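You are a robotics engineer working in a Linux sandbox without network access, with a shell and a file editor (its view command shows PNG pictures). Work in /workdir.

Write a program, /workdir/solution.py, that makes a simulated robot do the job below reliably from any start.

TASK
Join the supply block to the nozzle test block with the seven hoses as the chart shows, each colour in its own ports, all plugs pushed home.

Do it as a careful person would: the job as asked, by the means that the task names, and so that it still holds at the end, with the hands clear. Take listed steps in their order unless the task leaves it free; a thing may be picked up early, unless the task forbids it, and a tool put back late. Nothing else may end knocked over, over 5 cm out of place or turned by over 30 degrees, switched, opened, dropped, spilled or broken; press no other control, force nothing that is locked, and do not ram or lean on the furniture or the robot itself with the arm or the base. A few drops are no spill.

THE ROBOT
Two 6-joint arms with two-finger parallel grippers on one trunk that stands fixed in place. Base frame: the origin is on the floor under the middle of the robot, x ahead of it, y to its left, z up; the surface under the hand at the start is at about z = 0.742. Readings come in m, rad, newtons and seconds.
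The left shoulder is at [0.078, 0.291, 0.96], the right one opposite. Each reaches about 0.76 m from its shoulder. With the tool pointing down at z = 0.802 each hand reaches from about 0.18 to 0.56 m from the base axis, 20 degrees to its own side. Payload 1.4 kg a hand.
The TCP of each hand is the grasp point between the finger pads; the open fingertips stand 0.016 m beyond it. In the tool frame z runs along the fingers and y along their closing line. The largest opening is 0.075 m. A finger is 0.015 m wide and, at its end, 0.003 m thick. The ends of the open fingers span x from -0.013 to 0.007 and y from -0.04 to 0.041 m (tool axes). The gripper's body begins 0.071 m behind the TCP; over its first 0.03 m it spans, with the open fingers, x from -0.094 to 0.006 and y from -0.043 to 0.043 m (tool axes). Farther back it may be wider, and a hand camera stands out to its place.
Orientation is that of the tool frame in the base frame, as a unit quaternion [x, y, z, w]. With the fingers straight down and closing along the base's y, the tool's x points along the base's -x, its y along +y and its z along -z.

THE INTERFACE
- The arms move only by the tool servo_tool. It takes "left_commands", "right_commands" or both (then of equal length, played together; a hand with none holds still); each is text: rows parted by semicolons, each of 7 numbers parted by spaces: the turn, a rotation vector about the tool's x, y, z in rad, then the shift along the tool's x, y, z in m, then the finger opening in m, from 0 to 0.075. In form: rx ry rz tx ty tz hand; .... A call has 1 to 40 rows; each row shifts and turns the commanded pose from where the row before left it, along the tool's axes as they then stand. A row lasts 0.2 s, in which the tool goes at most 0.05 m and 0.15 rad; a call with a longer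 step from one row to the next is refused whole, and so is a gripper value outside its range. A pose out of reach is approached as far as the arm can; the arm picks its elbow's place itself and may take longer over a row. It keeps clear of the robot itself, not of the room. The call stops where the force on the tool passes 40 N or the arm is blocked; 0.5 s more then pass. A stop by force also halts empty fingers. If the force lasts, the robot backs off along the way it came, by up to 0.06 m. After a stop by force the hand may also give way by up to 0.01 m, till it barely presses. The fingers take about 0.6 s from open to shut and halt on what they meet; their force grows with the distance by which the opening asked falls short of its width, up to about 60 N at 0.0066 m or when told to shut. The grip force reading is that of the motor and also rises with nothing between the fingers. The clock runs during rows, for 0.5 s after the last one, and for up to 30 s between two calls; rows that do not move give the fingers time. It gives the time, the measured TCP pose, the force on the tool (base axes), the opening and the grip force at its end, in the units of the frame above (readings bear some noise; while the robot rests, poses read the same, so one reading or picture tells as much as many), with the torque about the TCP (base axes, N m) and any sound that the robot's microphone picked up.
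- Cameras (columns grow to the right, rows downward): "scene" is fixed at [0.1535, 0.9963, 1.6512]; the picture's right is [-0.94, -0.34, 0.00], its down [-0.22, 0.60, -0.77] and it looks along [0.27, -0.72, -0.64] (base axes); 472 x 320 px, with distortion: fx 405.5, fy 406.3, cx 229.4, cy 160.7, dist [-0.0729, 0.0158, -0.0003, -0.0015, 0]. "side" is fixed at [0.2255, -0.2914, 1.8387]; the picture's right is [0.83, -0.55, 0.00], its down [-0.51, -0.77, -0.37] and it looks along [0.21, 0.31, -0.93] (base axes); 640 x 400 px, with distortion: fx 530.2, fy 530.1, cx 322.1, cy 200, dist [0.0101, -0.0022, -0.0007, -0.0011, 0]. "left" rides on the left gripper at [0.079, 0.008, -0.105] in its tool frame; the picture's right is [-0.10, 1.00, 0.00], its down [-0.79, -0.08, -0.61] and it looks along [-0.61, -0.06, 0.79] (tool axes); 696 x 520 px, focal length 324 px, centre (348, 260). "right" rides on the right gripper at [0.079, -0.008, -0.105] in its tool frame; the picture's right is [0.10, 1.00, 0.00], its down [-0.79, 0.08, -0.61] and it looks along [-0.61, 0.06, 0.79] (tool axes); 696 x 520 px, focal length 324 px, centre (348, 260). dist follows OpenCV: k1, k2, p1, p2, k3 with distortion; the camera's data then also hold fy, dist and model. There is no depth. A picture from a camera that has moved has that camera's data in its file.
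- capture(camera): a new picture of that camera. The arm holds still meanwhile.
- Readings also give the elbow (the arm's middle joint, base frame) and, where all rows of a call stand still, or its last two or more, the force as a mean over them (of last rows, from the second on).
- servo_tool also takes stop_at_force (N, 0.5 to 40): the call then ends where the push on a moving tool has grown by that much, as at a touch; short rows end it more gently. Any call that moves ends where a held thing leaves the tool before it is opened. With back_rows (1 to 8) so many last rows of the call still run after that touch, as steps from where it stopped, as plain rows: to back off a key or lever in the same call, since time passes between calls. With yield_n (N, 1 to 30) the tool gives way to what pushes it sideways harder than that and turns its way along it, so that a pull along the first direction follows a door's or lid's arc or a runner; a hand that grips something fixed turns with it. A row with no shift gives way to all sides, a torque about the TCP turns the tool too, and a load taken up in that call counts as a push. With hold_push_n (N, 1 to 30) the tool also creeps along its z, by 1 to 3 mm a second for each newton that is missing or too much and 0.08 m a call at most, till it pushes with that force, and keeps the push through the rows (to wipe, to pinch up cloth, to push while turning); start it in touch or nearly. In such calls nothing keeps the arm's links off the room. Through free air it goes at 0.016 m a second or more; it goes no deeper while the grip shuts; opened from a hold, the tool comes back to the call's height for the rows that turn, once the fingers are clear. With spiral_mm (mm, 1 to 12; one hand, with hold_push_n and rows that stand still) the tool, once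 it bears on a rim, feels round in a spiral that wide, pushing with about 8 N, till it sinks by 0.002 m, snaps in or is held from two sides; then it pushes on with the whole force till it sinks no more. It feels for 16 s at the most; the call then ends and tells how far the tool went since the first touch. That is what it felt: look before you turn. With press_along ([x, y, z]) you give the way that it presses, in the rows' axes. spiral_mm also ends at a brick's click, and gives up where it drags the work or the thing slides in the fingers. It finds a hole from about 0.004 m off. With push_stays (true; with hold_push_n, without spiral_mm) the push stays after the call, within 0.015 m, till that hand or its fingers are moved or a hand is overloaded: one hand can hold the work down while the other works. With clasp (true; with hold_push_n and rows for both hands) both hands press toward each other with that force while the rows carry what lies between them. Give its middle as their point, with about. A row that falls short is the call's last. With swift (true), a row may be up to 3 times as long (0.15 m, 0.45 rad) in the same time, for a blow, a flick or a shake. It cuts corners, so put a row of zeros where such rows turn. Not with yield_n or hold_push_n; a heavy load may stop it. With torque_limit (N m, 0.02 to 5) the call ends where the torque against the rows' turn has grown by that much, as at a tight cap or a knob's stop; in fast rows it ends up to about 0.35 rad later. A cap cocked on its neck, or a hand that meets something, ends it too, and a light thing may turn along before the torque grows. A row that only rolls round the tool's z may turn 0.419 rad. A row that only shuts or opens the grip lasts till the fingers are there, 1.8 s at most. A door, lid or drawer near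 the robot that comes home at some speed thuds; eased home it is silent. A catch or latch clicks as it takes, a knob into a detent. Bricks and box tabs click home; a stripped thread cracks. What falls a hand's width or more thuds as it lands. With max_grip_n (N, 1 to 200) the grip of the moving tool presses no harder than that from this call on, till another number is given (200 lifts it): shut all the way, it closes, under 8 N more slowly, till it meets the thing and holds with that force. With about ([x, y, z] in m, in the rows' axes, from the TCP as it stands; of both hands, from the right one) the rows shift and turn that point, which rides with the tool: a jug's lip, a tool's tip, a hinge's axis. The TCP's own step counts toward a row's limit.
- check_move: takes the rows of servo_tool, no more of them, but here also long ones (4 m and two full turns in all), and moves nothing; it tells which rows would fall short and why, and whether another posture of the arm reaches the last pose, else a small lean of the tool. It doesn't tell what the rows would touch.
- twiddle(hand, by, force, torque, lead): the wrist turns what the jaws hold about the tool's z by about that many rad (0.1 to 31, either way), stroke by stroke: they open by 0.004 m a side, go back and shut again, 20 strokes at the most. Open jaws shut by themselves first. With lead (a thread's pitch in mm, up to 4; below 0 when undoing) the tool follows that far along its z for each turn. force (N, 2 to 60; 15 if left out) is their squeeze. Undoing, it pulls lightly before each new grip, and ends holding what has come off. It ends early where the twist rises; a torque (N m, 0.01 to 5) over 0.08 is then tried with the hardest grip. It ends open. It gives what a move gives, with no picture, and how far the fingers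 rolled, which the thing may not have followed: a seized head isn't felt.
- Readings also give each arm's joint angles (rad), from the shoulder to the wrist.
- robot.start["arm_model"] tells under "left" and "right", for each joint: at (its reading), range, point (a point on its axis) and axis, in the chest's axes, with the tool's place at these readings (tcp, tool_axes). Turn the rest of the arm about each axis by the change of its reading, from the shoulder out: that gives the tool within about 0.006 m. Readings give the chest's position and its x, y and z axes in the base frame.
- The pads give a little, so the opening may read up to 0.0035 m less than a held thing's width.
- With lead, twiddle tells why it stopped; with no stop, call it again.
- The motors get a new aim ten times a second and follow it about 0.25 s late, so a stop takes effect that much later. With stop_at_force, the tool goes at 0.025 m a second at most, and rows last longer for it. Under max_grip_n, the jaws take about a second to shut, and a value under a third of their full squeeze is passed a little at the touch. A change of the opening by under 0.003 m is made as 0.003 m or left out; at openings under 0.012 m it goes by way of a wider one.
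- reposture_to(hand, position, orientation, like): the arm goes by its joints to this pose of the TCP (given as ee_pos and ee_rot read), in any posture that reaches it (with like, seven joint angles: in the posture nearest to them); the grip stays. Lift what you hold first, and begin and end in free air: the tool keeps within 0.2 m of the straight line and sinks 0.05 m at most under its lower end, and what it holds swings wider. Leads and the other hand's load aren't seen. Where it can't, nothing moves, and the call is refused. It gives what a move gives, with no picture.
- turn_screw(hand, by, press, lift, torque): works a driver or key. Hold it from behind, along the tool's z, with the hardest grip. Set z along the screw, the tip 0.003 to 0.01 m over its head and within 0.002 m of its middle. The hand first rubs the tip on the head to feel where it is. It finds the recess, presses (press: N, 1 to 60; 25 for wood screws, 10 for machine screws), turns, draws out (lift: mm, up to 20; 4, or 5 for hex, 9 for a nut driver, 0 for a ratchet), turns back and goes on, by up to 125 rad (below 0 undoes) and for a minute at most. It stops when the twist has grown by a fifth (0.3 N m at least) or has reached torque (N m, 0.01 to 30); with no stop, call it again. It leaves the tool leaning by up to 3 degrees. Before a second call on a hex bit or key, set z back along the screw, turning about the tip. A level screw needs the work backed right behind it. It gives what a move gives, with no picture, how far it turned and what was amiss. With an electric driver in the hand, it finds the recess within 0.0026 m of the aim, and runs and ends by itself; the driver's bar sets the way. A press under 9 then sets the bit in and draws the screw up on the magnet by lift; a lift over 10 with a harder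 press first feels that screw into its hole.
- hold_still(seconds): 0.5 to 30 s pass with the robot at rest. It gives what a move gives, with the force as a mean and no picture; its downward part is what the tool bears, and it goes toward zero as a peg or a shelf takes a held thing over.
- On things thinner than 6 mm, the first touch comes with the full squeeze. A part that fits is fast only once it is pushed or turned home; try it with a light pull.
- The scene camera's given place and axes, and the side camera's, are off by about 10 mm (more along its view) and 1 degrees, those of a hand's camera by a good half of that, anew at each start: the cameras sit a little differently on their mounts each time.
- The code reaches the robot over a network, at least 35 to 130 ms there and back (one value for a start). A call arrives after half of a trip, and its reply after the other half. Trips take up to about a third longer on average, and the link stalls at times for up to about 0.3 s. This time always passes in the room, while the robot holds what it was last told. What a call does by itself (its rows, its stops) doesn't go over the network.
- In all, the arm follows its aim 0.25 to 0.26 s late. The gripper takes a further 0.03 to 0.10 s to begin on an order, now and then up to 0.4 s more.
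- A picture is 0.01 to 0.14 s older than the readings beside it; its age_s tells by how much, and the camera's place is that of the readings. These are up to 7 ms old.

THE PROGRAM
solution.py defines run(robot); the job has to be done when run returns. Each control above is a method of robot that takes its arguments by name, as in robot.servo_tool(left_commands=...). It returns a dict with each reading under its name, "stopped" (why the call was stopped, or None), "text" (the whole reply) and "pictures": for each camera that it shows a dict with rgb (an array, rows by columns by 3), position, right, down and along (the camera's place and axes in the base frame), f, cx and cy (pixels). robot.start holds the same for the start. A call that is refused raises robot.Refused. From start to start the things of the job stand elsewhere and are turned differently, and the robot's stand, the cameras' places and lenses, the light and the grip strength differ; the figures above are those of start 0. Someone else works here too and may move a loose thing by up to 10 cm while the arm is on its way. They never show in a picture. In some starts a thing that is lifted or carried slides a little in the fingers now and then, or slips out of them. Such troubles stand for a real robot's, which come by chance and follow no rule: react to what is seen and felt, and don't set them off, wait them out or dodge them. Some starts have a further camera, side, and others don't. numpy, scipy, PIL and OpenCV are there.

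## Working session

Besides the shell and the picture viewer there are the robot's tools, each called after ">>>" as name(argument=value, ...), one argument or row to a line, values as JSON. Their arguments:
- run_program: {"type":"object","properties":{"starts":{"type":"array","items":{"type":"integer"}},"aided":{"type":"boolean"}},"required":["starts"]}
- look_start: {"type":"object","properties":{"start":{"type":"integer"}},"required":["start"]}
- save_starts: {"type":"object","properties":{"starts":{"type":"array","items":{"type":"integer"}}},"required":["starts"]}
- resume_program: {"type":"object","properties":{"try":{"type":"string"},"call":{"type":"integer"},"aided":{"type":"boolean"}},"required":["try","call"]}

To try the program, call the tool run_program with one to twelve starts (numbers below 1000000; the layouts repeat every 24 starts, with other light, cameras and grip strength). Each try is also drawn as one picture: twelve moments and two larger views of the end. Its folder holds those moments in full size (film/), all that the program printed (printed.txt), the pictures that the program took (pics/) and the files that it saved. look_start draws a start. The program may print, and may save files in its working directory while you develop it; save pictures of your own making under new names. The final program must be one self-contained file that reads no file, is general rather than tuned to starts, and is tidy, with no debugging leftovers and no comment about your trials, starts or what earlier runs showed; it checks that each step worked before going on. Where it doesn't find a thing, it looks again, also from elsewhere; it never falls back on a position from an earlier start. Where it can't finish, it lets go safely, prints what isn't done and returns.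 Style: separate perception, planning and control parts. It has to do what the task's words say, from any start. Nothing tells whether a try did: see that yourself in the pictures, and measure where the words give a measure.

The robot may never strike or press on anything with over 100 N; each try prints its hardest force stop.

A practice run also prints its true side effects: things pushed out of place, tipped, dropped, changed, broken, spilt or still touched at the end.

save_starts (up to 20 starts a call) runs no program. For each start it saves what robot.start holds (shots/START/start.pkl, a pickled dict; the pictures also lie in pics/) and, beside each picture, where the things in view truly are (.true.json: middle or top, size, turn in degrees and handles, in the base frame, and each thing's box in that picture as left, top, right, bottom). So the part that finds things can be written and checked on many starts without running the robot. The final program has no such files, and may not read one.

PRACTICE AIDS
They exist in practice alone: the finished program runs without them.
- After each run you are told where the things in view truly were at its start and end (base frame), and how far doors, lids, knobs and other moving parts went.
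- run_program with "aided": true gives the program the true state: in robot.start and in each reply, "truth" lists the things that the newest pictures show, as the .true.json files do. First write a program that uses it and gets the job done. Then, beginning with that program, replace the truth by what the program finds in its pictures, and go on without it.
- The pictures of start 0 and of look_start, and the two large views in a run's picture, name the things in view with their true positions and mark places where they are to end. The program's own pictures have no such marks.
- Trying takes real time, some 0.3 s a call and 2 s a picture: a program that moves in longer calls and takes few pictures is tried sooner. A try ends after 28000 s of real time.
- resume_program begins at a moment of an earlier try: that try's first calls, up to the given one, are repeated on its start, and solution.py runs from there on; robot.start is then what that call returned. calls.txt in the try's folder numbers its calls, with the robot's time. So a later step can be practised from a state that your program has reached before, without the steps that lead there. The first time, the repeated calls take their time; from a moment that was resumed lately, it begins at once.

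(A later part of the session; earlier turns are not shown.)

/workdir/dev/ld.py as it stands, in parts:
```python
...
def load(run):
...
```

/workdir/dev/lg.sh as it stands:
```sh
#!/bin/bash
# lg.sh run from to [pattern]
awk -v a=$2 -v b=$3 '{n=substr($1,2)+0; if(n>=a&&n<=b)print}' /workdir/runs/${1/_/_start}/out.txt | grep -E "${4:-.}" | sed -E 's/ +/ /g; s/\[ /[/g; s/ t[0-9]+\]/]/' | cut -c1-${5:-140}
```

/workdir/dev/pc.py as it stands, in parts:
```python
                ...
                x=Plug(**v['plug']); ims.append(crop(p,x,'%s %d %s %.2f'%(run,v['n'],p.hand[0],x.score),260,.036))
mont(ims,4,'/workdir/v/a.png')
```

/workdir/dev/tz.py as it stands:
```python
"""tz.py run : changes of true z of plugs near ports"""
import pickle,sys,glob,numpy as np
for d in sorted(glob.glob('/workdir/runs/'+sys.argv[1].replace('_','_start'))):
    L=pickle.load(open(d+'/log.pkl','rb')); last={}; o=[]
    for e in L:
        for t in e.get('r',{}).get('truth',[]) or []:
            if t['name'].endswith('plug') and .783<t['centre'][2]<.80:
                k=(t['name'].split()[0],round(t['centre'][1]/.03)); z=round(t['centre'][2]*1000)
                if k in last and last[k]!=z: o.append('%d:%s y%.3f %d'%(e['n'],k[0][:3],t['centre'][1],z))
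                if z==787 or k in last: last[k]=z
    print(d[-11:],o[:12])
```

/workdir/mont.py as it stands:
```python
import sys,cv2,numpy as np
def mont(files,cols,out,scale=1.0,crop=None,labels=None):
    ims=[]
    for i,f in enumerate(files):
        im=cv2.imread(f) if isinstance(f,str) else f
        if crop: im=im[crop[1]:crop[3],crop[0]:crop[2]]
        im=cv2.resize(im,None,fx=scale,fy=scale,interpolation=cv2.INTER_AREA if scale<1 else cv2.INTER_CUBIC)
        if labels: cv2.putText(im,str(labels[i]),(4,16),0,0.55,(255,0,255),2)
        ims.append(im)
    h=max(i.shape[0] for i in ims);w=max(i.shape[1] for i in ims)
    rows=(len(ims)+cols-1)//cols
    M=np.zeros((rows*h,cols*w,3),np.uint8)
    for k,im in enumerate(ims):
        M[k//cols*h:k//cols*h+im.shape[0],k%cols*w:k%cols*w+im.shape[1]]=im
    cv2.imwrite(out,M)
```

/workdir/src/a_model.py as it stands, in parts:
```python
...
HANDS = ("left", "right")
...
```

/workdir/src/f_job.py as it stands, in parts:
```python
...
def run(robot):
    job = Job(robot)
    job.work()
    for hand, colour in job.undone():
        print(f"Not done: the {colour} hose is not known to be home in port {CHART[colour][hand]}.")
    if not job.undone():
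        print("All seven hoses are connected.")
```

>>> run_program(
  starts=[72,74,75,76,77,78,79,80,81,82,83,91],
  aided=true,
)

```text
start 72: the program ran to its end; ended at 776 s after 429 calls; force stops 3, the hardest at 40 N; side effects: none; picture: runs/034_start72/film.png
truly, at the start (base frame, m): white hose middle [0.526, 0.238, 0.745]; white hose plug middle [0.38, 0.252, 0.747], turned 88.0 degrees; white hose plug middle [0.676, 0.235, 0.747], turned 87.0 degrees; yellow hose middle [0.452, 0.251, 0.744]; yellow hose plug middle [0.304, 0.249, 0.747], turned 91.0 degrees; yellow hose plug middle [0.6, 0.254, 0.747], turned 91.0 degrees; orange hose middle [0.542, 0.156, 0.744]; orange hose plug middle [0.394, 0.166, 0.747], turned 86.0 degrees; orange hose plug middle [0.69, 0.145, 0.747], turned 86.0 degrees; black hose middle [0.452, 0.142, 0.744]; black hose plug middle [0.305, 0.131, 0.747], turned 91.0 degrees; black hose plug middle [0.601, 0.136, 0.747], turned 91.0 degrees; blue hose middle [0.545, -0.198, 0.744]; blue hose plug middle [0.396, -0.199, 0.747], turned 90.0 degrees; blue hose plug middle [0.693, -0.198, 0.747], turned 90.0 degrees; red hose middle [0.479, -0.177, 0.747]
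truly, at the end (base frame, m): white hose middle [0.555, -0.009, 0.862]; white hose plug middle [0.568, 0.057, 0.787], turned -178.0 degrees; white hose plug middle [0.532, -0.067, 0.787], turned -148.0 degrees; yellow hose middle [0.558, -0.015, 0.86]; yellow hose plug middle [0.533, 0.057, 0.787], turned 11.0 degrees; yellow hose plug middle [0.568, -0.067, 0.787], turned -16.0 degrees; orange hose middle [0.477, -0.003, 0.862]; orange hose plug middle [0.496, 0.058, 0.787], turned 11.0 degrees; orange hose plug middle [0.46, -0.067, 0.787], turned -25.0 degrees; black hose middle [0.489, -0.003, 0.863]; black hose plug middle [0.459, 0.057, 0.787], turned 8.0 degrees; black hose plug middle [0.496, -0.067, 0.787], turned -21.0 degrees; blue hose middle [0.407, -0.005, 0.862]; blue hose plug middle [0.388, -0.067, 0.787], turned -176.0 degrees; blue hose plug middle [0.424, 0.057, 0.787], turned 173.0 degrees; red hose middle [0.371, -0.007, 0.863]

start 74: the program ran to its end; ended at 852 s after 435 calls; force stops 0; side effects: none; picture: runs/034_start74/film.png
truly, at the start (base frame, m): white hose middle [0.428, 0.101, 0.747]; white hose plug middle [0.281, 0.121, 0.747], turned -102.0 degrees; white hose plug middle [0.576, 0.101, 0.747], turned -86.0 degrees; yellow hose middle [0.347, 0.101, 0.751]; yellow hose plug middle [0.199, 0.103, 0.747], turned 89.0 degrees; yellow hose plug middle [0.496, 0.115, 0.748], turned 112.0 degrees; orange hose middle [0.349, 0.057, 0.744]; orange hose plug middle [0.202, 0.074, 0.747], turned 84.0 degrees; orange hose plug middle [0.496, 0.041, 0.747], turned 84.0 degrees; black hose middle [0.361, -0.007, 0.744]; black hose plug middle [0.213, -0.018, 0.747], turned 94.0 degrees; black hose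 plug middle [0.508, 0.005, 0.747], turned 94.0 degrees; blue hose middle [0.349, -0.176, 0.744]; blue hose plug middle [0.201, -0.196, 0.747], turned 101.0 degrees; blue hose plug middle [0.497, -0.163, 0.747], turned 95.0 degrees; red hose middle [0.375, -0.341, 0.744]
truly, at the end (base frame, m): white hose middle [0.45, -0.159, 0.862]; white hose plug middle [0.468, -0.093, 0.787], turned -162.0 degrees; white hose plug middle [0.432, -0.217, 0.787], turned -172.0 degrees; yellow hose middle [0.45, -0.16, 0.862]; yellow hose plug middle [0.432, -0.094, 0.787], turned -72.0 degrees; yellow hose plug middle [0.468, -0.217, 0.787], turned 53.0 degrees; orange hose middle [0.374, -0.156, 0.862]; orange hose plug middle [0.396, -0.093, 0.787], turned -9.0 degrees; orange hose plug middle [0.36, -0.218, 0.787], turned -3.0 degrees; black hose middle [0.379, -0.159, 0.861]; black hose plug middle [0.36, -0.093, 0.787], turned 9.0 degrees; black hose plug middle [0.396, -0.217, 0.787], turned -24.0 degrees; blue hose middle [0.309, -0.167, 0.858]; blue hose plug middle [0.324, -0.093, 0.787], turned 167.0 degrees; blue hose plug middle [0.289, -0.216, 0.788], turned -87.0 degrees; red hose middle [0.272, -0.153, 0.862]

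start 75: the program ran to its end; ended at 778 s after 446 calls; force stops 3, the hardest at 40 N; side effects: none; picture: runs/034_start75/film.png
truly, at the start (base frame, m): white hose middle [0.452, 0.277, 0.744]; white hose plug middle [0.304, 0.272, 0.747], turned 92.0 degrees; white hose plug middle [0.6, 0.283, 0.747], turned 92.0 degrees; yellow hose middle [0.562, 0.245, 0.744]; yellow hose plug middle [0.414, 0.234, 0.747], turned 94.0 degrees; yellow hose plug middle [0.709, 0.255, 0.747], turned 94.0 degrees; orange hose middle [0.52, 0.176, 0.744]; orange hose plug middle [0.372, 0.179, 0.747], turned 89.0 degrees; orange hose plug middle [0.668, 0.172, 0.747], turned 89.0 degrees; black hose middle [0.475, 0.137, 0.744]; black hose plug middle [0.326, 0.133, 0.747], turned 90.0 degrees; black hose plug middle [0.623, 0.132, 0.747], turned 90.0 degrees; blue hose middle [0.442, -0.147, 0.744]; blue hose plug middle [0.295, -0.136, 0.747], turned 86.0 degrees; blue hose plug middle [0.592, -0.15, 0.747], turned 87.0 degrees; red hose middle [0.481, -0.197, 0.744]
truly, at the end (base frame, m): white hose middle [0.549, -0.005, 0.863]; white hose plug middle [0.568, 0.058, 0.787], turned 1.0 degrees; white hose plug middle [0.532, -0.066, 0.787], turned -8.0 degrees; yellow hose middle [0.554, -0.008, 0.861]; yellow hose plug middle [0.532, 0.057, 0.787], turned 20.0 degrees; yellow hose plug middle [0.568, -0.067, 0.787], turned -31.0 degrees; orange hose middle [0.478, -0.005, 0.862]; orange hose plug middle [0.496, 0.058, 0.787], turned 6.0 degrees; orange hose plug middle [0.46, -0.067, 0.787], turned -24.0 degrees; black hose middle [0.485, -0.009, 0.862]; black hose plug middle [0.46, 0.058, 0.787], turned 29.0 degrees; black hose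 plug middle [0.496, -0.067, 0.787], turned -41.0 degrees; blue hose middle [0.398, 0.005, 0.839]; blue hose plug middle [0.425, 0.058, 0.787], turned -22.0 degrees; blue hose plug middle [0.388, -0.067, 0.787], turned -16.0 degrees; red hose middle [0.37, 0.0, 0.862]

start 76: the program ran to its end; ended at 767 s after 425 calls; force stops 1, the hardest at 40 N; side effects: none; picture: runs/034_start76/film.png
truly, at the start (base frame, m): white hose middle [0.531, 0.272, 0.744]; white hose plug middle [0.383, 0.279, 0.747], turned 87.0 degrees; white hose plug middle [0.679, 0.266, 0.747], turned 87.0 degrees; yellow hose middle [0.411, 0.18, 0.748]; yellow hose plug middle [0.287, 0.097, 0.747], turned -58.0 degrees; yellow hose plug middle [0.528, 0.271, 0.752], turned -51.0 degrees; orange hose middle [0.496, 0.2, 0.744]; orange hose plug middle [0.348, 0.202, 0.747], turned 88.0 degrees; orange hose plug middle [0.644, 0.205, 0.747], turned 93.0 degrees; black hose middle [0.478, 0.161, 0.745]; black hose plug middle [0.33, 0.159, 0.748], turned 90.0 degrees; black hose plug middle [0.627, 0.166, 0.747], turned 93.0 degrees; blue hose middle [0.535, -0.15, 0.744]; blue hose plug middle [0.388, -0.141, 0.747], turned 84.0 degrees; blue hose plug middle [0.684, -0.147, 0.747], turned 93.0 degrees; red hose middle [0.457, -0.184, 0.744]
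truly, at the end (base frame, m): white hose middle [0.548, -0.002, 0.863]; white hose plug middle [0.568, 0.058, 0.787], turned -3.0 degrees; white hose plug middle [0.532, -0.067, 0.787], turned -23.0 degrees; yellow hose middle [0.549, -0.005, 0.863]; yellow hose plug middle [0.568, -0.067, 0.787], turned -23.0 degrees; yellow hose plug middle [0.532, 0.057, 0.787], turned 72.0 degrees; orange hose middle [0.477, -0.005, 0.863]; orange hose plug middle [0.496, 0.057, 0.787], turned 10.0 degrees; orange hose plug middle [0.46, -0.067, 0.787], turned -21.0 degrees; black hose middle [0.482, -0.008, 0.862]; black hose plug middle [0.46, 0.057, 0.787], turned 23.0 degrees; black hose plug middle [0.496, -0.067, 0.787], turned -39.0 degrees; blue hose middle [0.408, -0.009, 0.862]; blue hose plug middle [0.388, -0.067, 0.787], turned 159.0 degrees; blue hose plug middle [0.424, 0.057, 0.787], turned -162.0 degrees; red hose middle [0.372, -0.004, 0.862]

start 77: the program ran to its end; ended at 811 s after 430 calls; force stops 0; side effects: none; picture: runs/034_start77/film.png
truly, at the start (base frame, m): white hose middle [0.565, 0.154, 0.746]; white hose plug middle [0.417, 0.161, 0.748], turned 91.0 degrees; white hose plug middle [0.714, 0.144, 0.747], turned 87.0 degrees; yellow hose middle [0.442, 0.179, 0.744]; yellow hose plug middle [0.293, 0.179, 0.747], turned 90.0 degrees; yellow hose plug middle [0.59, 0.179, 0.747], turned 90.0 degrees; orange hose middle [0.452, 0.148, 0.745]; orange hose plug middle [0.304, 0.141, 0.747], turned 92.0 degrees; orange hose plug middle [0.6, 0.159, 0.753], turned 95.0 degrees; black hose middle [0.519, 0.098, 0.744]; black hose plug middle [0.371, 0.105, 0.747], turned 87.0 degrees; black hose plug middle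 [0.667, 0.091, 0.747], turned 87.0 degrees; blue hose middle [0.432, -0.188, 0.744]; blue hose plug middle [0.288, -0.172, 0.747], turned 82.0 degrees; blue hose plug middle [0.585, -0.192, 0.747], turned 84.0 degrees; red hose middle [0.498, -0.251, 0.744]
truly, at the end (base frame, m): white hose middle [0.55, -0.055, 0.862]; white hose plug middle [0.568, 0.008, 0.787], turned 4.0 degrees; white hose plug middle [0.532, -0.117, 0.787], turned -22.0 degrees; yellow hose middle [0.554, -0.063, 0.862]; yellow hose plug middle [0.532, 0.007, 0.787], turned 16.0 degrees; yellow hose plug middle [0.568, -0.117, 0.787], turned -23.0 degrees; orange hose middle [0.476, -0.051, 0.863]; orange hose plug middle [0.496, 0.007, 0.787], turned 2.0 degrees; orange hose plug middle [0.46, -0.117, 0.787], turned -13.0 degrees; black hose middle [0.477, -0.051, 0.861]; black hose plug middle [0.46, 0.008, 0.787], turned -25.0 degrees; black hose plug middle [0.496, -0.117, 0.787], turned 16.0 degrees; blue hose middle [0.41, -0.062, 0.86]; blue hose plug middle [0.388, -0.117, 0.787], turned 157.0 degrees; blue hose plug middle [0.424, 0.008, 0.787], turned 178.0 degrees; red hose middle [0.371, -0.051, 0.862]

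start 78: the program ran to its end; ended at 710 s after 403 calls; force stops 0; side effects: none; picture: runs/034_start78/film.png
truly, at the start (base frame, m): white hose middle [0.479, 0.296, 0.751]; white hose plug middle [0.334, 0.325, 0.747], turned 78.0 degrees; white hose plug middle [0.624, 0.266, 0.747], turned 78.0 degrees; yellow hose middle [0.401, 0.287, 0.744]; yellow hose plug middle [0.253, 0.283, 0.747], turned 92.0 degrees; yellow hose plug middle [0.549, 0.292, 0.747], turned 92.0 degrees; orange hose middle [0.506, 0.188, 0.746]; orange hose plug middle [0.367, 0.238, 0.747], turned 75.0 degrees; orange hose plug middle [0.65, 0.148, 0.747], turned 71.0 degrees; black hose middle [0.415, 0.202, 0.744]; black hose plug middle [0.267, 0.206, 0.747], turned 88.0 degrees; black hose plug middle [0.564, 0.197, 0.747], turned 88.0 degrees; blue hose middle [0.486, -0.116, 0.744]; blue hose plug middle [0.338, -0.114, 0.747], turned 89.0 degrees; blue hose plug middle [0.634, -0.118, 0.747], turned 89.0 degrees; red hose middle [0.5, -0.169, 0.744]
truly, at the end (base frame, m): white hose middle [0.496, 0.038, 0.861]; white hose plug middle [0.518, 0.107, 0.787], turned 29.0 degrees; white hose plug middle [0.482, -0.016, 0.787], turned -28.0 degrees; yellow hose middle [0.506, 0.037, 0.861]; yellow hose plug middle [0.482, 0.107, 0.787], turned 10.0 degrees; yellow hose plug middle [0.518, -0.017, 0.787], turned -21.0 degrees; orange hose middle [0.419, 0.047, 0.863]; orange hose plug middle [0.446, 0.107, 0.787], turned 5.0 degrees; orange hose plug middle [0.41, -0.017, 0.787], turned -25.0 degrees; black hose middle [0.43, 0.043, 0.861]; black hose plug middle [0.41, 0.108, 0.787], turned 1.0 degrees; black hose plug middle [0.446, -0.017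, 0.787], turned -27.0 degrees; blue hose middle [0.357, 0.049, 0.862]; blue hose plug middle [0.338, -0.017, 0.787], turned 179.0 degrees; blue hose plug middle [0.374, 0.107, 0.787], turned 159.0 degrees; red hose middle [0.32, 0.048, 0.862]

start 79: the program ran to its end; ended at 659 s after 377 calls; force stops 1, the hardest at 40 N; side effects: none; picture: runs/034_start79/film.png
truly, at the start (base frame, m): white hose middle [0.483, 0.147, 0.744]; white hose plug middle [0.335, 0.157, 0.747], turned 86.0 degrees; white hose plug middle [0.631, 0.136, 0.747], turned 86.0 degrees; yellow hose middle [0.483, 0.074, 0.744]; yellow hose plug middle [0.34, 0.116, 0.747], turned 74.0 degrees; yellow hose plug middle [0.625, 0.032, 0.747], turned 73.0 degrees; orange hose middle [0.398, 0.122, 0.744]; orange hose plug middle [0.254, 0.157, 0.747], turned 77.0 degrees; orange hose plug middle [0.542, 0.088, 0.747], turned 77.0 degrees; black hose middle [0.386, 0.043, 0.744]; black hose plug middle [0.239, 0.057, 0.747], turned 85.0 degrees; black hose plug middle [0.534, 0.03, 0.747], turned 85.0 degrees; blue hose middle [0.478, -0.264, 0.744]; blue hose plug middle [0.33, -0.251, 0.747], turned 85.0 degrees; blue hose plug middle [0.625, -0.278, 0.747], turned 85.0 degrees; red hose middle [0.413, -0.308, 0.744]
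truly, at the end (base frame, m): white hose middle [0.5, -0.104, 0.863]; white hose plug middle [0.518, -0.043, 0.787], turned -1.0 degrees; white hose plug middle [0.482, -0.167, 0.787], turned -12.0 degrees; yellow hose middle [0.506, -0.115, 0.861]; yellow hose plug middle [0.482, -0.043, 0.787], turned 29.0 degrees; yellow hose plug middle [0.518, -0.167, 0.787], turned -37.0 degrees; orange hose middle [0.428, -0.101, 0.863]; orange hose plug middle [0.446, -0.043, 0.787], turned -7.0 degrees; orange hose plug middle [0.41, -0.167, 0.787], turned 9.0 degrees; black hose middle [0.432, -0.108, 0.862]; black hose plug middle [0.411, -0.043, 0.787], turned -19.0 degrees; black hose plug middle [0.446, -0.167, 0.787], turned 5.0 degrees; blue hose middle [0.36, -0.105, 0.862]; blue hose plug middle [0.338, -0.167, 0.787], turned 138.0 degrees; blue hose plug middle [0.374, -0.043, 0.787], turned 155.0 degrees; red hose middle [0.321, -0.101, 0.862]

start 80: the program ran to its end; ended at 738 s after 413 calls; force stops 0; side effects: none; picture: runs/034_start80/film.png
truly, at the start (base frame, m): white hose middle [0.545, 0.275, 0.746]; white hose plug middle [0.402, 0.313, 0.748], turned 76.0 degrees; white hose plug middle [0.689, 0.239, 0.747], turned 77.0 degrees; yellow hose middle [0.455, 0.294, 0.744]; yellow hose plug middle [0.307, 0.298, 0.747], turned 88.0 degrees; yellow hose plug middle [0.604, 0.29, 0.747], turned 88.0 degrees; orange hose middle [0.467, 0.255, 0.744]; orange hose plug middle [0.319, 0.265, 0.747], turned 86.0 degrees; orange hose plug middle [0.615, 0.244, 0.747], turned 86.0 degrees; black hose middle [0.445, 0.21, 0.744]; black hose plug middle [0.297, 0.22, 0.747], turned 86.0 degrees; black hose plug middle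 [0.593, 0.201, 0.747], turned 86.0 degrees; blue hose middle [0.466, -0.096, 0.744]; blue hose plug middle [0.319, -0.088, 0.747], turned 90.0 degrees; blue hose plug middle [0.615, -0.094, 0.747], turned 89.0 degrees; red hose middle [0.514, -0.192, 0.747]
truly, at the end (base frame, m): white hose middle [0.551, 0.044, 0.861]; white hose plug middle [0.568, 0.107, 0.787], turned -155.0 degrees; white hose plug middle [0.532, -0.017, 0.787], turned -172.0 degrees; yellow hose middle [0.553, 0.035, 0.86]; yellow hose plug middle [0.532, 0.107, 0.787], turned 3.0 degrees; yellow hose plug middle [0.568, -0.017, 0.787], turned -7.0 degrees; orange hose middle [0.477, 0.044, 0.862]; orange hose plug middle [0.496, 0.107, 0.787], turned 0.0 degrees; orange hose plug middle [0.46, -0.017, 0.787], turned -10.0 degrees; black hose middle [0.482, 0.04, 0.862]; black hose plug middle [0.46, 0.107, 0.787], turned 0.0 degrees; black hose plug middle [0.496, -0.017, 0.787], turned 0.0 degrees; blue hose middle [0.412, 0.041, 0.862]; blue hose plug middle [0.388, -0.017, 0.787], turned 161.0 degrees; blue hose plug middle [0.424, 0.107, 0.787], turned -165.0 degrees; red hose middle [0.37, 0.045, 0.862]

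start 81: the program ran to its end; ended at 723 s after 396 calls; force stops 0; side effects: none; picture: runs/034_start81/film.png
truly, at the start (base frame, m): white hose middle [0.526, 0.23, 0.744]; white hose plug middle [0.378, 0.227, 0.747], turned 91.0 degrees; white hose plug middle [0.674, 0.233, 0.747], turned 91.0 degrees; yellow hose middle [0.44, 0.195, 0.744]; yellow hose plug middle [0.292, 0.191, 0.747], turned 92.0 degrees; yellow hose plug middle [0.588, 0.2, 0.747], turned 92.0 degrees; orange hose middle [0.447, 0.161, 0.744]; orange hose plug middle [0.299, 0.16, 0.747], turned 90.0 degrees; orange hose plug middle [0.595, 0.162, 0.747], turned 90.0 degrees; black hose middle [0.498, 0.105, 0.744]; black hose plug middle [0.351, 0.119, 0.747], turned 84.0 degrees; black hose plug middle [0.646, 0.091, 0.747], turned 84.0 degrees; blue hose middle [0.468, -0.209, 0.744]; blue hose plug middle [0.32, -0.213, 0.747], turned 91.0 degrees; blue hose plug middle [0.616, -0.206, 0.747], turned 91.0 degrees; red hose middle [0.476, -0.257, 0.744]
truly, at the end (base frame, m): white hose middle [0.551, -0.056, 0.862]; white hose plug middle [0.568, 0.008, 0.787], turned 8.0 degrees; white hose plug middle [0.532, -0.117, 0.787], turned -24.0 degrees; yellow hose middle [0.554, -0.061, 0.861]; yellow hose plug middle [0.532, 0.007, 0.787], turned 7.0 degrees; yellow hose plug middle [0.568, -0.117, 0.787], turned -7.0 degrees; orange hose middle [0.478, -0.054, 0.863]; orange hose plug middle [0.496, 0.007, 0.787], turned 13.0 degrees; orange hose plug middle [0.46, -0.117, 0.787], turned -17.0 degrees; black hose middle [0.482, -0.063, 0.862]; black hose plug middle [0.46, 0.007, 0.787], turned 3.0 degrees; black hose plug middle [0.496, -0.118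, 0.787], turned -7.0 degrees; blue hose middle [0.408, -0.053, 0.862]; blue hose plug middle [0.388, -0.117, 0.787], turned 166.0 degrees; blue hose plug middle [0.424, 0.007, 0.787], turned 168.0 degrees; red hose middle [0.371, -0.051, 0.862]

start 82: the program ran to its end; ended at 655 s after 367 calls; force stops 0; side effects: none; picture: runs/034_start82/film.png
truly, at the start (base frame, m): white hose middle [0.403, 0.277, 0.744]; white hose plug middle [0.255, 0.273, 0.747], turned 92.0 degrees; white hose plug middle [0.551, 0.281, 0.747], turned 92.0 degrees; yellow hose middle [0.424, 0.237, 0.744]; yellow hose plug middle [0.275, 0.232, 0.747], turned 92.0 degrees; yellow hose plug middle [0.572, 0.241, 0.747], turned 92.0 degrees; orange hose middle [0.416, 0.19, 0.744]; orange hose plug middle [0.268, 0.196, 0.747], turned 88.0 degrees; orange hose plug middle [0.564, 0.184, 0.747], turned 88.0 degrees; black hose middle [0.429, 0.146, 0.744]; black hose plug middle [0.28, 0.14, 0.747], turned 92.0 degrees; black hose plug middle [0.577, 0.153, 0.747], turned 92.0 degrees; blue hose middle [0.385, -0.176, 0.744]; blue hose plug middle [0.237, -0.174, 0.747], turned 89.0 degrees; blue hose plug middle [0.533, -0.178, 0.747], turned 89.0 degrees; red hose middle [0.412, -0.209, 0.744]
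truly, at the end (base frame, m): white hose middle [0.496, -0.005, 0.863]; white hose plug middle [0.518, 0.057, 0.787], turned 1.0 degrees; white hose plug middle [0.482, -0.067, 0.787], turned -10.0 degrees; yellow hose middle [0.5, -0.009, 0.862]; yellow hose plug middle [0.482, 0.057, 0.787], turned 8.0 degrees; yellow hose plug middle [0.518, -0.067, 0.787], turned -10.0 degrees; orange hose middle [0.429, -0.006, 0.863]; orange hose plug middle [0.446, 0.057, 0.787], turned 5.0 degrees; orange hose plug middle [0.41, -0.067, 0.787], turned -23.0 degrees; black hose middle [0.434, -0.014, 0.861]; black hose plug middle [0.41, 0.056, 0.787], turned 16.0 degrees; black hose plug middle [0.446, -0.067, 0.787], turned -25.0 degrees; blue hose middle [0.358, -0.001, 0.862]; blue hose plug middle [0.338, -0.067, 0.787], turned 174.0 degrees; blue hose plug middle [0.374, 0.057, 0.787], turned 160.0 degrees; red hose middle [0.322, -0.003, 0.862]

start 83: the program ran to its end; ended at 52 s after 33 calls; force stops 0; side effects: none; picture: runs/034_start83/film.png
truly, at the start (base frame, m): white hose middle [0.362, 0.335, 0.744]; white hose plug middle [0.214, 0.335, 0.747], turned 90.0 degrees; white hose plug middle [0.51, 0.335, 0.747], turned 90.0 degrees; yellow hose middle [0.491, 0.297, 0.744]; yellow hose plug middle [0.344, 0.282, 0.747], turned 95.0 degrees; yellow hose plug middle [0.639, 0.311, 0.747], turned 95.0 degrees; orange hose middle [0.362, 0.253, 0.744]; orange hose plug middle [0.214, 0.266, 0.747], turned 85.0 degrees; orange hose plug middle [0.509, 0.239, 0.747], turned 85.0 degrees; black hose middle [0.386, 0.207, 0.744]; black hose plug middle [0.237, 0.211, 0.747], turned 89.0 degrees; black hose plug middle [0.534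, 0.204, 0.747], turned 89.0 degrees; blue hose middle [0.368, -0.105, 0.744]; blue hose plug middle [0.22, -0.114, 0.747], turned 93.0 degrees; blue hose plug middle [0.516, -0.097, 0.747], turned 93.0 degrees; red hose middle [0.435, -0.176, 0.744]
truly, at the end (base frame, m): white hose middle [0.362, 0.335, 0.744]; white hose plug middle [0.214, 0.335, 0.747], turned 90.0 degrees; white hose plug middle [0.51, 0.335, 0.747], turned 90.0 degrees; yellow hose middle [0.491, 0.297, 0.744]; yellow hose plug middle [0.344, 0.282, 0.747], turned 95.0 degrees; yellow hose plug middle [0.639, 0.311, 0.747], turned 95.0 degrees; orange hose middle [0.362, 0.253, 0.744]; orange hose plug middle [0.214, 0.266, 0.747], turned 85.0 degrees; orange hose plug middle [0.509, 0.239, 0.747], turned 85.0 degrees; black hose middle [0.386, 0.207, 0.744]; black hose plug middle [0.237, 0.211, 0.747], turned 89.0 degrees; black hose plug middle [0.534, 0.204, 0.747], turned 89.0 degrees; blue hose middle [0.368, -0.105, 0.744]; blue hose plug middle [0.22, -0.114, 0.747], turned 93.0 degrees; blue hose plug middle [0.516, -0.097, 0.747], turned 93.0 degrees; red hose middle [0.435, -0.176, 0.744]

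start 91: the program ran to its end; ended at 768 s after 419 calls; force stops 0; side effects: none; picture: runs/034_start91/film.png
truly, at the start (base frame, m): white hose middle [0.47, 0.266, 0.744]; white hose plug middle [0.322, 0.267, 0.747], turned 90.0 degrees; white hose plug middle [0.618, 0.266, 0.747], turned 90.0 degrees; yellow hose middle [0.408, 0.23, 0.744]; yellow hose plug middle [0.26, 0.229, 0.747], turned 90.0 degrees; yellow hose plug middle [0.556, 0.23, 0.747], turned 90.0 degrees; orange hose middle [0.495, 0.184, 0.744]; orange hose plug middle [0.347, 0.181, 0.747], turned 91.0 degrees; orange hose plug middle [0.643, 0.188, 0.747], turned 91.0 degrees; black hose middle [0.41, 0.135, 0.744]; black hose plug middle [0.26, 0.128, 0.747], turned 90.0 degrees; black hose plug middle [0.557, 0.128, 0.747], turned 90.0 degrees; blue hose middle [0.461, -0.156, 0.744]; blue hose plug middle [0.313, -0.175, 0.747], turned 97.0 degrees; blue hose plug middle [0.608, -0.136, 0.747], turned 98.0 degrees; red hose middle [0.437, -0.209, 0.744]
truly, at the end (base frame, m): white hose middle [0.499, -0.008, 0.862]; white hose plug middle [0.518, 0.057, 0.787], turned -3.0 degrees; white hose plug middle [0.482, -0.067, 0.787], turned -4.0 degrees; yellow hose middle [0.506, -0.013, 0.861]; yellow hose plug middle [0.482, 0.056, 0.787], turned 9.0 degrees; yellow hose plug middle [0.518, -0.067, 0.787], turned -8.0 degrees; orange hose middle [0.429, -0.003, 0.863]; orange hose plug middle [0.446, 0.057, 0.787], turned 11.0 degrees; orange hose plug middle [0.41, -0.067, 0.787], turned -12.0 degrees; black hose middle [0.437, -0.015, 0.859]; black hose plug middle [0.446, -0.067, 0.787], turned 112.0 degrees; black hose plug middle [0.41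, 0.056, 0.787], turned 6.0 degrees; blue hose middle [0.35, 0.004, 0.844]; blue hose plug middle [0.338, -0.067, 0.787], turned -175.0 degrees; blue hose plug middle [0.375, 0.057, 0.787], turned 145.0 degrees; red hose middle [0.321, -0.002, 0.862]
```

```bash
cd /workdir; python3 dev/sm.py '034*' | cut -c1-500; tail -12 runs/034_start83/out.txt | cut -c1-200
```

```text
034_72: | ALL | END t776 real 1661
034_74: | blue@57  <STOP@64> phhhL.!R.! | black@225  <STOP@235> phhL.!R.! | ALL | END t852 real 1729
034_75: | black@164 p <noclose@173> phhL.!R.! | ALL | END t778 real 1564
034_76: | yellow@57 phL <nosnap@80> hL.!R.! | ALL | END t767 real 1653
034_77: | white@155 phL <nosnap@178> hL.!R.! | black@216 phL <nosnap@239> hL.!R.! | blue@319 ph <STOP@342> hL.!R.! | ALL | END t811 real 1672
034_78: | black@150 p <STOP@161> phhL.!R.! | ALL | END t710 real 1430
034_79: | yellow@57 p THUD@68 hL..!R.! | black@148 phL...!R.! | ALL | END t659 real 1366
034_80: | yellow@57 phL...!R.! | green@235 phL.!R...! | blue@287 p <noclose@296> phhL.!R.! | ALL | END t738 real 1512
034_81: | blue@293 phL.!.!R.! | ALL | END t723 real 1498
034_82: | ALL | END t655 real 1333
034_83: <STOP@9>  <STOP@20>  <STOP@31>  | Not done: the black hose is not known to | Not done: the blue hose is not known to  | Not done: the green hose is not known to | Not done: the orange hose is not known t | Not done: the red hose is not known to b | Not done: the white hose is not known to | Not done: the yellow hose is not known t | Not done: the black hose is not known to | Not done: the blue hose is not known to  | Not done: the green hose is not known to | Not done: the orange hose is
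034_91: | black@146 phhhhhL..!R.! | ALL | END t768 real 1572
Not done: the orange hose is not known to be home in port P3.
Not done: the red hose is not known to be home in port WARM.
Not done: the white hose is not known to be home in port P1.
Not done: the yellow hose is not known to be home in port P2.
Not done: the black hose is not known to be home in port N3.
Not done: the blue hose is not known to be home in port IN.
Not done: the green hose is not known to be home in port GAS.
Not done: the orange hose is not known to be home in port N4.
Not done: the red hose is not known to be home in port OUT.
Not done: the white hose is not known to be home in port N2.
Not done: the yellow hose is not known to be home in port N1.
END t52 real 51 cpu 2 calls 33
```

```bash
cd /workdir/dev; export OMP_NUM_THREADS=1; cat > st.py <<'E'
"""st.py pattern : why moves ended early"""
from ld import *
for d in sorted(sum((glob.glob('/workdir/runs/'+p) for p in sys.argv[1].split(',')),[])):
    L=pickle.load(open(d+'/log.pkl','rb'))
    for e in L:
        r=e.get('r',{}); x=[(k.split()[0],v) for k,v in r.items() if 'out of reach' in k or 'leant' in k]
        if e['kind']=='servo_tool' and (x or (r['stopped'] and 'snap' not in str(r.get('heard')))):
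            h=x[0][0] if x and x[0][0] in HANDS else 'left' if 'left hand' in str(r['stopped']) else 'right'
            print(d[-2:],e['n'],h,str(x[0][1] if x else r['stopped'])[:150],'of',e['kw'].get(h+'_commands','').count(';')+1,np.delete(r[h+'_joint angles'],2).round(2),np.round(r[h+'_ee_pos'],2))
E
python3 st.py '034*' | sed -E 's/ +/ /g'; ./lg.sh 034_76 62 80 'pick|held|port|near' 150;  ./lg.sh 034_77 160 178 'pick|held|port' 150; ./lg.sh 034_77 220 239 'pick|held|port' 150
```

```text
74 64 left row 23 (row 23: the arm would meet the robot's body; short by 0.012 m and 0.035 rad) of 28 [1.16 0.73 1.6 0.47 1.41 1.58] [ 0.19 -0.18 0.82]
74 235 left row 5 (row 5: the arm would meet the robot's body; short by 0.004 m and 0.0 rad) of 5 [0.78 0.62 2.22 0.07 1.04 1.1 ] [ 0.21 -0.02 0.76]
77 342 right row 6 (row 6: the arm would meet the robot's body; short by 0.007 m and 0.017 rad) of 11 [ 1.33 0.23 2.7 -1.43 2.87 -0.12] [ 0.29 -0.04 0.95]
77 344 right row 2 (row 2: the arm would meet the robot's body; short by 0.009 m and 0.035 rad) of 7 [ 1.33 0.23 2.7 -1.43 2.87 -0.12] [ 0.29 -0.04 0.95]
78 161 left stopped in row 4 (left hand): the held thing left the tool; the commanded pose is now the measured one of 17 [0.22 0.56 1.81 1.19 1.39 0.24] [0.28 0.21 0.85]
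83 9 left row 7 (row 7: the arm would meet the robot's body; short by 0.007 m and 0.035 rad) of 7 [ 0.51 -0.86 2.43 0.93 1.38 -0.24] [0.2 0.2 0.98]
83 10 left row 2 (row 2: the arm would meet the robot's body; short by 0.007 m and 0.035 rad) of 7 [ 0.51 -0.86 2.43 0.93 1.38 -0.25] [0.2 0.2 0.98]
83 20 left row 7 (row 7: the arm would meet the robot's body; short by 0.005 m and 0.017 rad) of 7 [ 0.51 -0.87 2.43 0.93 1.38 -0.24] [0.2 0.2 0.98]
83 21 left row 2 (row 2: the arm would meet the robot's body; short by 0.008 m and 0.035 rad) of 7 [ 0.51 -0.87 2.43 0.93 1.38 -0.24] [0.2 0.2 0.98]
83 31 left row 7 (row 7: the arm would meet the robot's body; short by 0.008 m and 0.035 rad) of 7 [ 0.53 -0.87 2.42 0.91 1.39 -0.23] [0.2 0.19 0.98]
83 32 left row 2 (row 2: the arm would meet the robot's body; short by 0.003 m and 0.017 rad) of 7 [ 0.53 -0.87 2.43 0.92 1.39 -0.23] [0.2 0.19 0.98]
[64] pick left angle 56 open 0.028 cost 0.38 [-2.6 -2.9 14.6] roll 0.00
[66] held yellow 0.54 w 0.0123 angle 56 [-4.5 -0.1 17.1] T[529 270 754] tilt 107 d[-5.6 5.3 -9.1]
[74] near yellow 0.78 angle 54 short -1.6 [-1.6 0.5 -3.1] [0.04 -0.18 -0.98] T[355 -42 964] tilt 11 d[-8.1 0.8 -0.5]
[77] held yellow 0.66 w 0.0123 angle 54 [2. 0.5 12.9] T[353 -43 964] tilt 11 d[-7.6 1. -1.5]
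[77] ===== held yellow
[80] port yellow 0.50 marks [12, 5] tip [-0.1 15.7 20.4] lean [0.5 17.3] grip 73.7 [0.8 -0.3 10.5] T[532 67 816] tilt 17 d[-8. 2.6 -1.6]
[162] pick left angle 57 open 0.028 cost 0.11 [0.1 0.7 15.6] roll -0.10
[164] held white 0.61 w 0.0130 angle 57 [1. -0.2 15.4] T[417 164 748] tilt 87 d[-1.9 -2.9 -3.5]
[175] held white 0.45 w 0.0126 angle 54 [3.7 0.3 12.1] T[350 -48 953] tilt 7 d[-2.3 -2.6 -1.6]
[175] ===== held white
[178] port white 0.45 marks [9, 5] tip [1.9 9.6 16.1] lean [-0.2 9.7] grip 66.3 [3.2 -0.3 12.6] T[570 14 812] tilt 9 d[-3. -0.8 -1.2]
[223] pick left angle 57 open 0.028 cost 0.65 [-0.1 1.2 15.8] roll 0.00
[225] held black 0.63 w 0.0126 angle 57 [2.8 -0.1 14.6] T[370 101 748] tilt 96 d[-2.5 -1.4 -0.4]
[236] held black 0.59 w 0.0128 angle 53 [3.6 0.1 11.1] T[348 -52 956] tilt 8 d[-2.2 -2.5 -1.2]
[236] ===== held black
[239] port black 0.53 marks [9, 8] tip [-0.8 5.1 14.9] lean [-0. 10.6] grip 67.9 [4.5 -0.2 14.6] T[459 8 813] tilt 11 d[-2.8 0. -3.5]
```

```bash
cd /workdir/dev; export OMP_NUM_THREADS=1; python3 hg.py '034*' | cut -c1-100; python3 tz.py '034*' | grep -v '\[\]' | cut -c1-200; cat > last.py <<'E'
"""last.py scale cols k run... : k-th last picture of each run"""
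from ld import *
fs=[load(r.replace('_','_start'))[1][-int(sys.argv[3])]['file'] for r in sys.argv[4:]]
mont([cv2.imread(f)[::-1,::-1][200:].copy() for f in fs],int(sys.argv[2]),'/workdir/v/a.png',float(sys.argv[1]),labels=sys.argv[4:])
E
python3 last.py 0.7 2 2 034_75 034_91 034_74 034_77
```

```text
77
-80 2 tilt 68.0 [-8. -6.  6.] [2. 2. 4.] [ 0.06  0.   -1.  ]
50 57 tilt 35.0 [ 5. -0.  1.] [9. 5. 4.] [ 0.05 -0.15 -0.99]
60 1 tilt 37.0 [ 0. -3.  4.] [0. 0. 0.] [ 0.08 -0.14 -0.99]
80 9 tilt 48.0 [ 0. -7.  2.] [6. 3. 3.] [ 0.02 -0.16 -0.99]
90 6 tilt 49.0 [10. -7.  1.] [9. 2. 4.] [ 0.03 -0.16 -0.99]
100 2 tilt 52.0 [  8. -15.  -1.] [12.  6.  3.] [-0.01 -0.16 -0.98]
75 yellow left 80 47 [ -5. -13.  -0.] [ 0.   -0.2  -0.98] [12, 2, 0]
77 red right 57 35 [10. -1. -2.] [ 0.03  0.16 -0.99] [5, 3, -1]
91 black right -75 69 [-11.   8.   9.] [ 0.08  0.03 -1.  ] [14, 7, 1]
034_start74 ['427:blu y-0.216 788']
```

View /workdir/v/a.png

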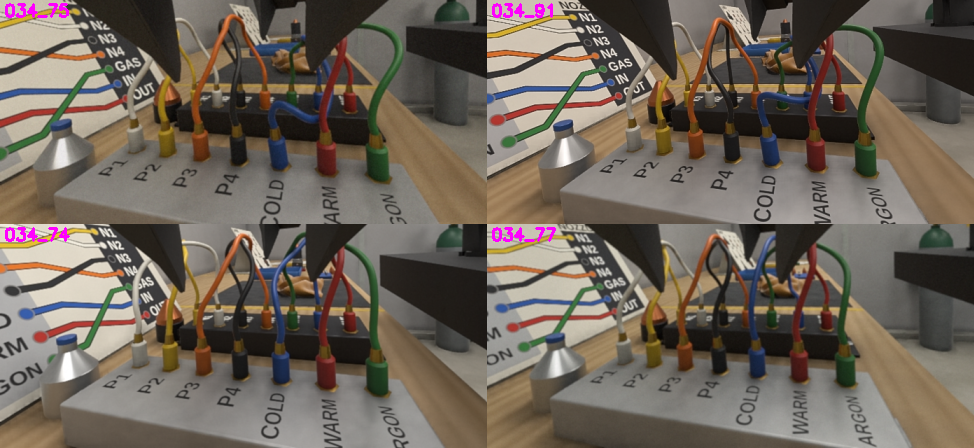

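```bash
cd /workdir/dev; export OMP_NUM_THREADS=1; python3 - <<'E'
import pickle,numpy as np
for run,name,lo in(('034_start74','blue hose plug',100),('034_start75','blue hose',330),('034_start91','blue hose',300)):
    L=pickle.load(open('/workdir/runs/%s/log.pkl'%run,'rb')); last=None; o=[]
    for e in L:
        if e['n']>lo and e['kind']=='capture':
            x=[((np.array(t['centre'])*1000).round().astype(int).tolist(),t.get('tilt')) for t in e['r'].get('truth',[]) if t['name']==name and (t['centre'][1]<-.19 or 'plug' not in name) and t['centre'][2]<.93]
            if x and x!=last: o.append('%d%s'%(e['n'],x[0])); last=x
    print(run,*o[-9:])
E
grep -E '=====|plug in' ../runs/034_start74/out.txt | tail -14 | cut -c1-50 | tr '\n' ' '; ./lg.sh 034_77 325 345 '.' 150
```

```text
034_start74 127([289, -218, 814], 1) 131([288, -218, 794], 2) 139([288, -217, 787], 1) 429([289, -216, 788], 4)
034_start75 375([410, 8, 903], None) 379([409, 12, 895], None) 386([402, 4, 873], None) 390([401, 2, 865], None) 398([401, 0, 862], None) 417([397, 7, 832], None) 421([399, 13, 822], None) 428([399, 3, 840], None) 440([398, 5, 839], None)
034_start91 335([459, -167, 744], None) 348([365, 12, 899], None) 352([365, 13, 891], None) 359([357, 7, 873], None) 363([357, 3, 865], None) 371([357, 2, 862], None) 390([349, 9, 834], None) 394([350, 10, 829], None) 401([350, 4, 844], None)
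[289 t550] plug in right heading 92.5 [300 t573] ===== hose orange [320 t616] ===== held orange [320 t616] plug in left heading -100.0 [331 t640] plug in right heading 92.5 [342 t662] ===== hose green [362 t707] ===== held green [362 t707] plug in left heading -117.5 [373 t727] plug in right heading 90.0 [384 t748] ===== hose red [404 t791] ===== held red [404 t791] plug in left heading -107.5 [415 t812] plug in right heading 87.5 [426 t837] ===== inspect [326] pick right angle 92 open 0.028 cost 1.07 [4.2 -2. 10.3] roll 0.00
[328] held blue 0.54 w 0.0124 angle 92 [3.8 0.5 10.7] T[289 -170 747] tilt 93 d[-1.7 -0.8 -1.4]
[334] hanging blue 0.64 off [-4.6 7.3 3. ] [0.06 0.18 -0.98] [1, 1] T[349 51 965] tilt 10 d[-3.6 1.3 -2. ]
[336] near blue 0.83 angle 54 short 1.2 [-1.8 2.4 0.2] [0.09 0.19 -0.98] T[349 51 965] tilt 10 d[-3.4 -0.7 -1.3]
[339] held blue 0.70 w 0.0130 angle 55 [2. -0.4 10.3] T[350 50 964] tilt 10 d[-3.6 -0.6 -1.1]
[342] SETBACK the arm was stopped on its way
[342] ===== setback
```

```bash
cd /workdir/dev; export OMP_NUM_THREADS=1; cat > fv.py <<'E'
"""fv.py scale cols run:n,n,... : pictures captured by these calls, turned upright"""
from ld import *
ims=[];lab=[]
for a in sys.argv[3:]:
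    run,ns=a.split(':'); L,caps,_=load(run.replace('_','_start'))
    for n in ns.split(','):
        e=min(caps,key=lambda e:abs(e['n']-int(n))); ims.append(cv2.imread(e['file'])[::-1,::-1][100:].copy()); lab.append('%s %s %s'%(run,e['n'],e['hand']))
mont(ims,int(sys.argv[2]),'/workdir/v/a.png',float(sys.argv[1]),labels=lab)
E
python3 fv.py 0.6 3 034_75:408,416,417,421,427,428; ./lg.sh 034_75 410 428 'port|watch|plug in' 140
```

```text
[415] watch cost 1.12 -0.04 -0.11 0.08 30.0 45
[415] plug in left heading -87.5
[418] port red 0.60 marks [5, 5] tip [-7.3 -5.2 19.6] lean [-0.3 0.8] grip 56.1 [3.2 -0.5 13.5] 
[422] port red 0.55 marks [5, 5] tip [-0.2 0.4 -2. ] lean [-0.6 0.3] grip 56.3 [3.6 -0.6 12.7] 
[426] watch cost 1.05 -0.04 0.09 0.08 -40.0 52
[426] plug in right heading 87.5
```

View /workdir/v/a.png

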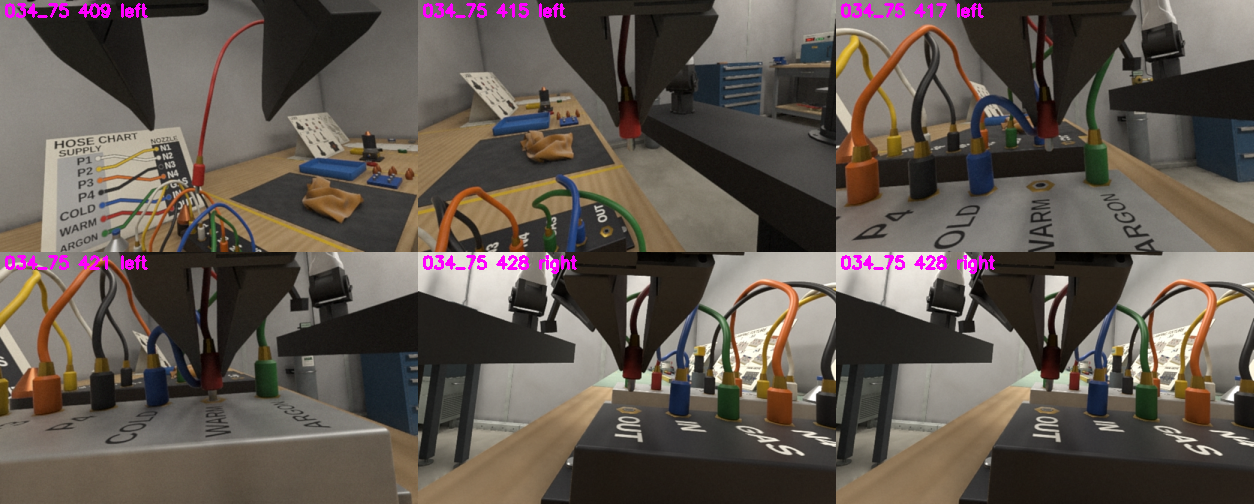

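```bash
cd /workdir/dev; export OMP_NUM_THREADS=1; python3 fv.py 0.6 3 034_74:421,422,430; ./lg.sh 034_74 415 440 '.' 140; cat rd.py | head -12; python3 rd.py 034_74 419 427 right | cut -c1-150; python3 rd.py 034_77 338 346 right | cut -c1-150
```

```text
[415] watch cost 1.22 -0.04 0.09 0.12 -40.0 45
[415] plug in right heading 87.5
[418] port red 0.55 marks [3, 3] tip [-0.4 -2.1 15. ] lean [1.7 -6.2] grip 62.3 [2.7 0.4 15.1] 
[418] nudge [0. 0. 0.] aim 62.3 0 0
[422] port red 0.62 marks [2, 2] tip [-0. -0.2 -1.4] lean [-1.7 1.5] grip 60.8 [2.9 0.3 14.4] 
[423] !! {'heard': 'snap'}
[423] stroke [-1.7 5.7 1.4] 
[426] ===== inspect
[434] seated [0.7 -0.6 -0.2 -0.5 -0. 0. 0. ] [0.59 0.46 0.66 0.65 0.67 0.65 0.63] [0 0 0 0 0 0 0]
[434] seated [-0.8 -0.7 0.1 -0.4 0.2 0.7 -1.3] [0.59 0.4 0.56 0.58 0.62 0.57 0.63] [0 0 0 0 0 0 0]
"""rd.py run from to hand"""
from ld import *
L,_,_=load(sys.argv[1].replace('_','_start')); h=sys.argv[4]; prev=None
for e in L:
    if 'r' in e and int(sys.argv[2])<=e['n']<=int(sys.argv[3]) and e['kind']!='capture':
        r=e['r']; rows=e['kw'].get(h+'_commands','')
        print(e['n'],'t%.1f'%r['t'],rows.count(';')+bool(rows),np.round(r[h+'_ee_pos'],3),np.round(np.delete(r[h+'_joint angles'],2),2),np.round(r[h+'_wrist_force']),'w%.4f'%r[h+'_grip_width'],str(r['stopped'] or '')[:50])
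419 t825.5 9 [ 0.256 -0.224  0.82 ] [-0.26  0.33  2.48  0.81  0.52 -2.02] [-1.  1.  1.] w0.0129 
420 t827.6 7 [ 0.256 -0.225  0.803] [-0.27  0.39  2.5   0.74  0.52 -2.02] [ 1. -5.  6.] w0.0129 
423 t833.3 14 [ 0.256 -0.225  0.798] [-0.26  0.41  2.5   0.71  0.54 -2.03] [-2.  6.  1.] w0.0129 
424 t834.1 1 [ 0.256 -0.224  0.798] [-0.26  0.42  2.49  0.71  0.53 -2.02] [-2.  0. -1.] w0.0129 
425 t835.3 1 [ 0.256 -0.225  0.798] [-0.26  0.42  2.49  0.71  0.52 -2.02] [-1.  0. -0.] w0.0300 
426 t837.4 7 [ 0.256 -0.223  0.798] [-0.26  0.42  2.49  0.71  0.52 -2.02] [-2.  1.  1.] w0.0300 
427 t841.2 13 [ 0.382 -0.232  0.925] [-0.08  0.41  1.66  1.39  0.75 -1.95] [ 1. -2.  0.] w0.0745 
338 t637.5 0 [ 0.334 -0.102  1.149] [ 0.36  0.05  1.22  1.39  0.82 -0.88] [-0. -0. -1.] w0.0124 
340 t643.0 22 [ 0.351 -0.039  0.958] [ 1.12  0.26  2.61 -1.36  2.65 -0.09] [-0. -1.  1.] w0.0124 
341 t644.2 1 [ 0.351 -0.04   0.957] [ 1.12  0.27  2.61 -1.36  2.66 -0.09] [-1. -1.  1.] w0.0750 
342 t646.1 11 [ 0.291 -0.041  0.954] [ 1.33  0.23  2.7  -1.43  2.87 -0.12] [-0. -3.  3.] w0.0750 
343 t648.2 0 [ 0.291 -0.041  0.955] [ 1.33  0.23  2.7  -1.43  2.87 -0.12] [ 1. -1.  0.] w0.0750 
344 t649.2 7 [ 0.291 -0.041  0.955] [ 1.33  0.23  2.7  -1.43  2.87 -0.12] [ 1. -0.  2.] w0.0750 
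345 t652.5 13 [ 0.261 -0.104  1.037] [ 0.87 -0.7   2.37  0.45  1.77  0.12] [-2. -0. -1.] w0.0750 
346 t655.1 0 [ 0.261 -0.104  1.037] [ 0.87 -0.7   2.37  0.45  1.77  0.12] [-1. -0. -1.] w0.0750 
```

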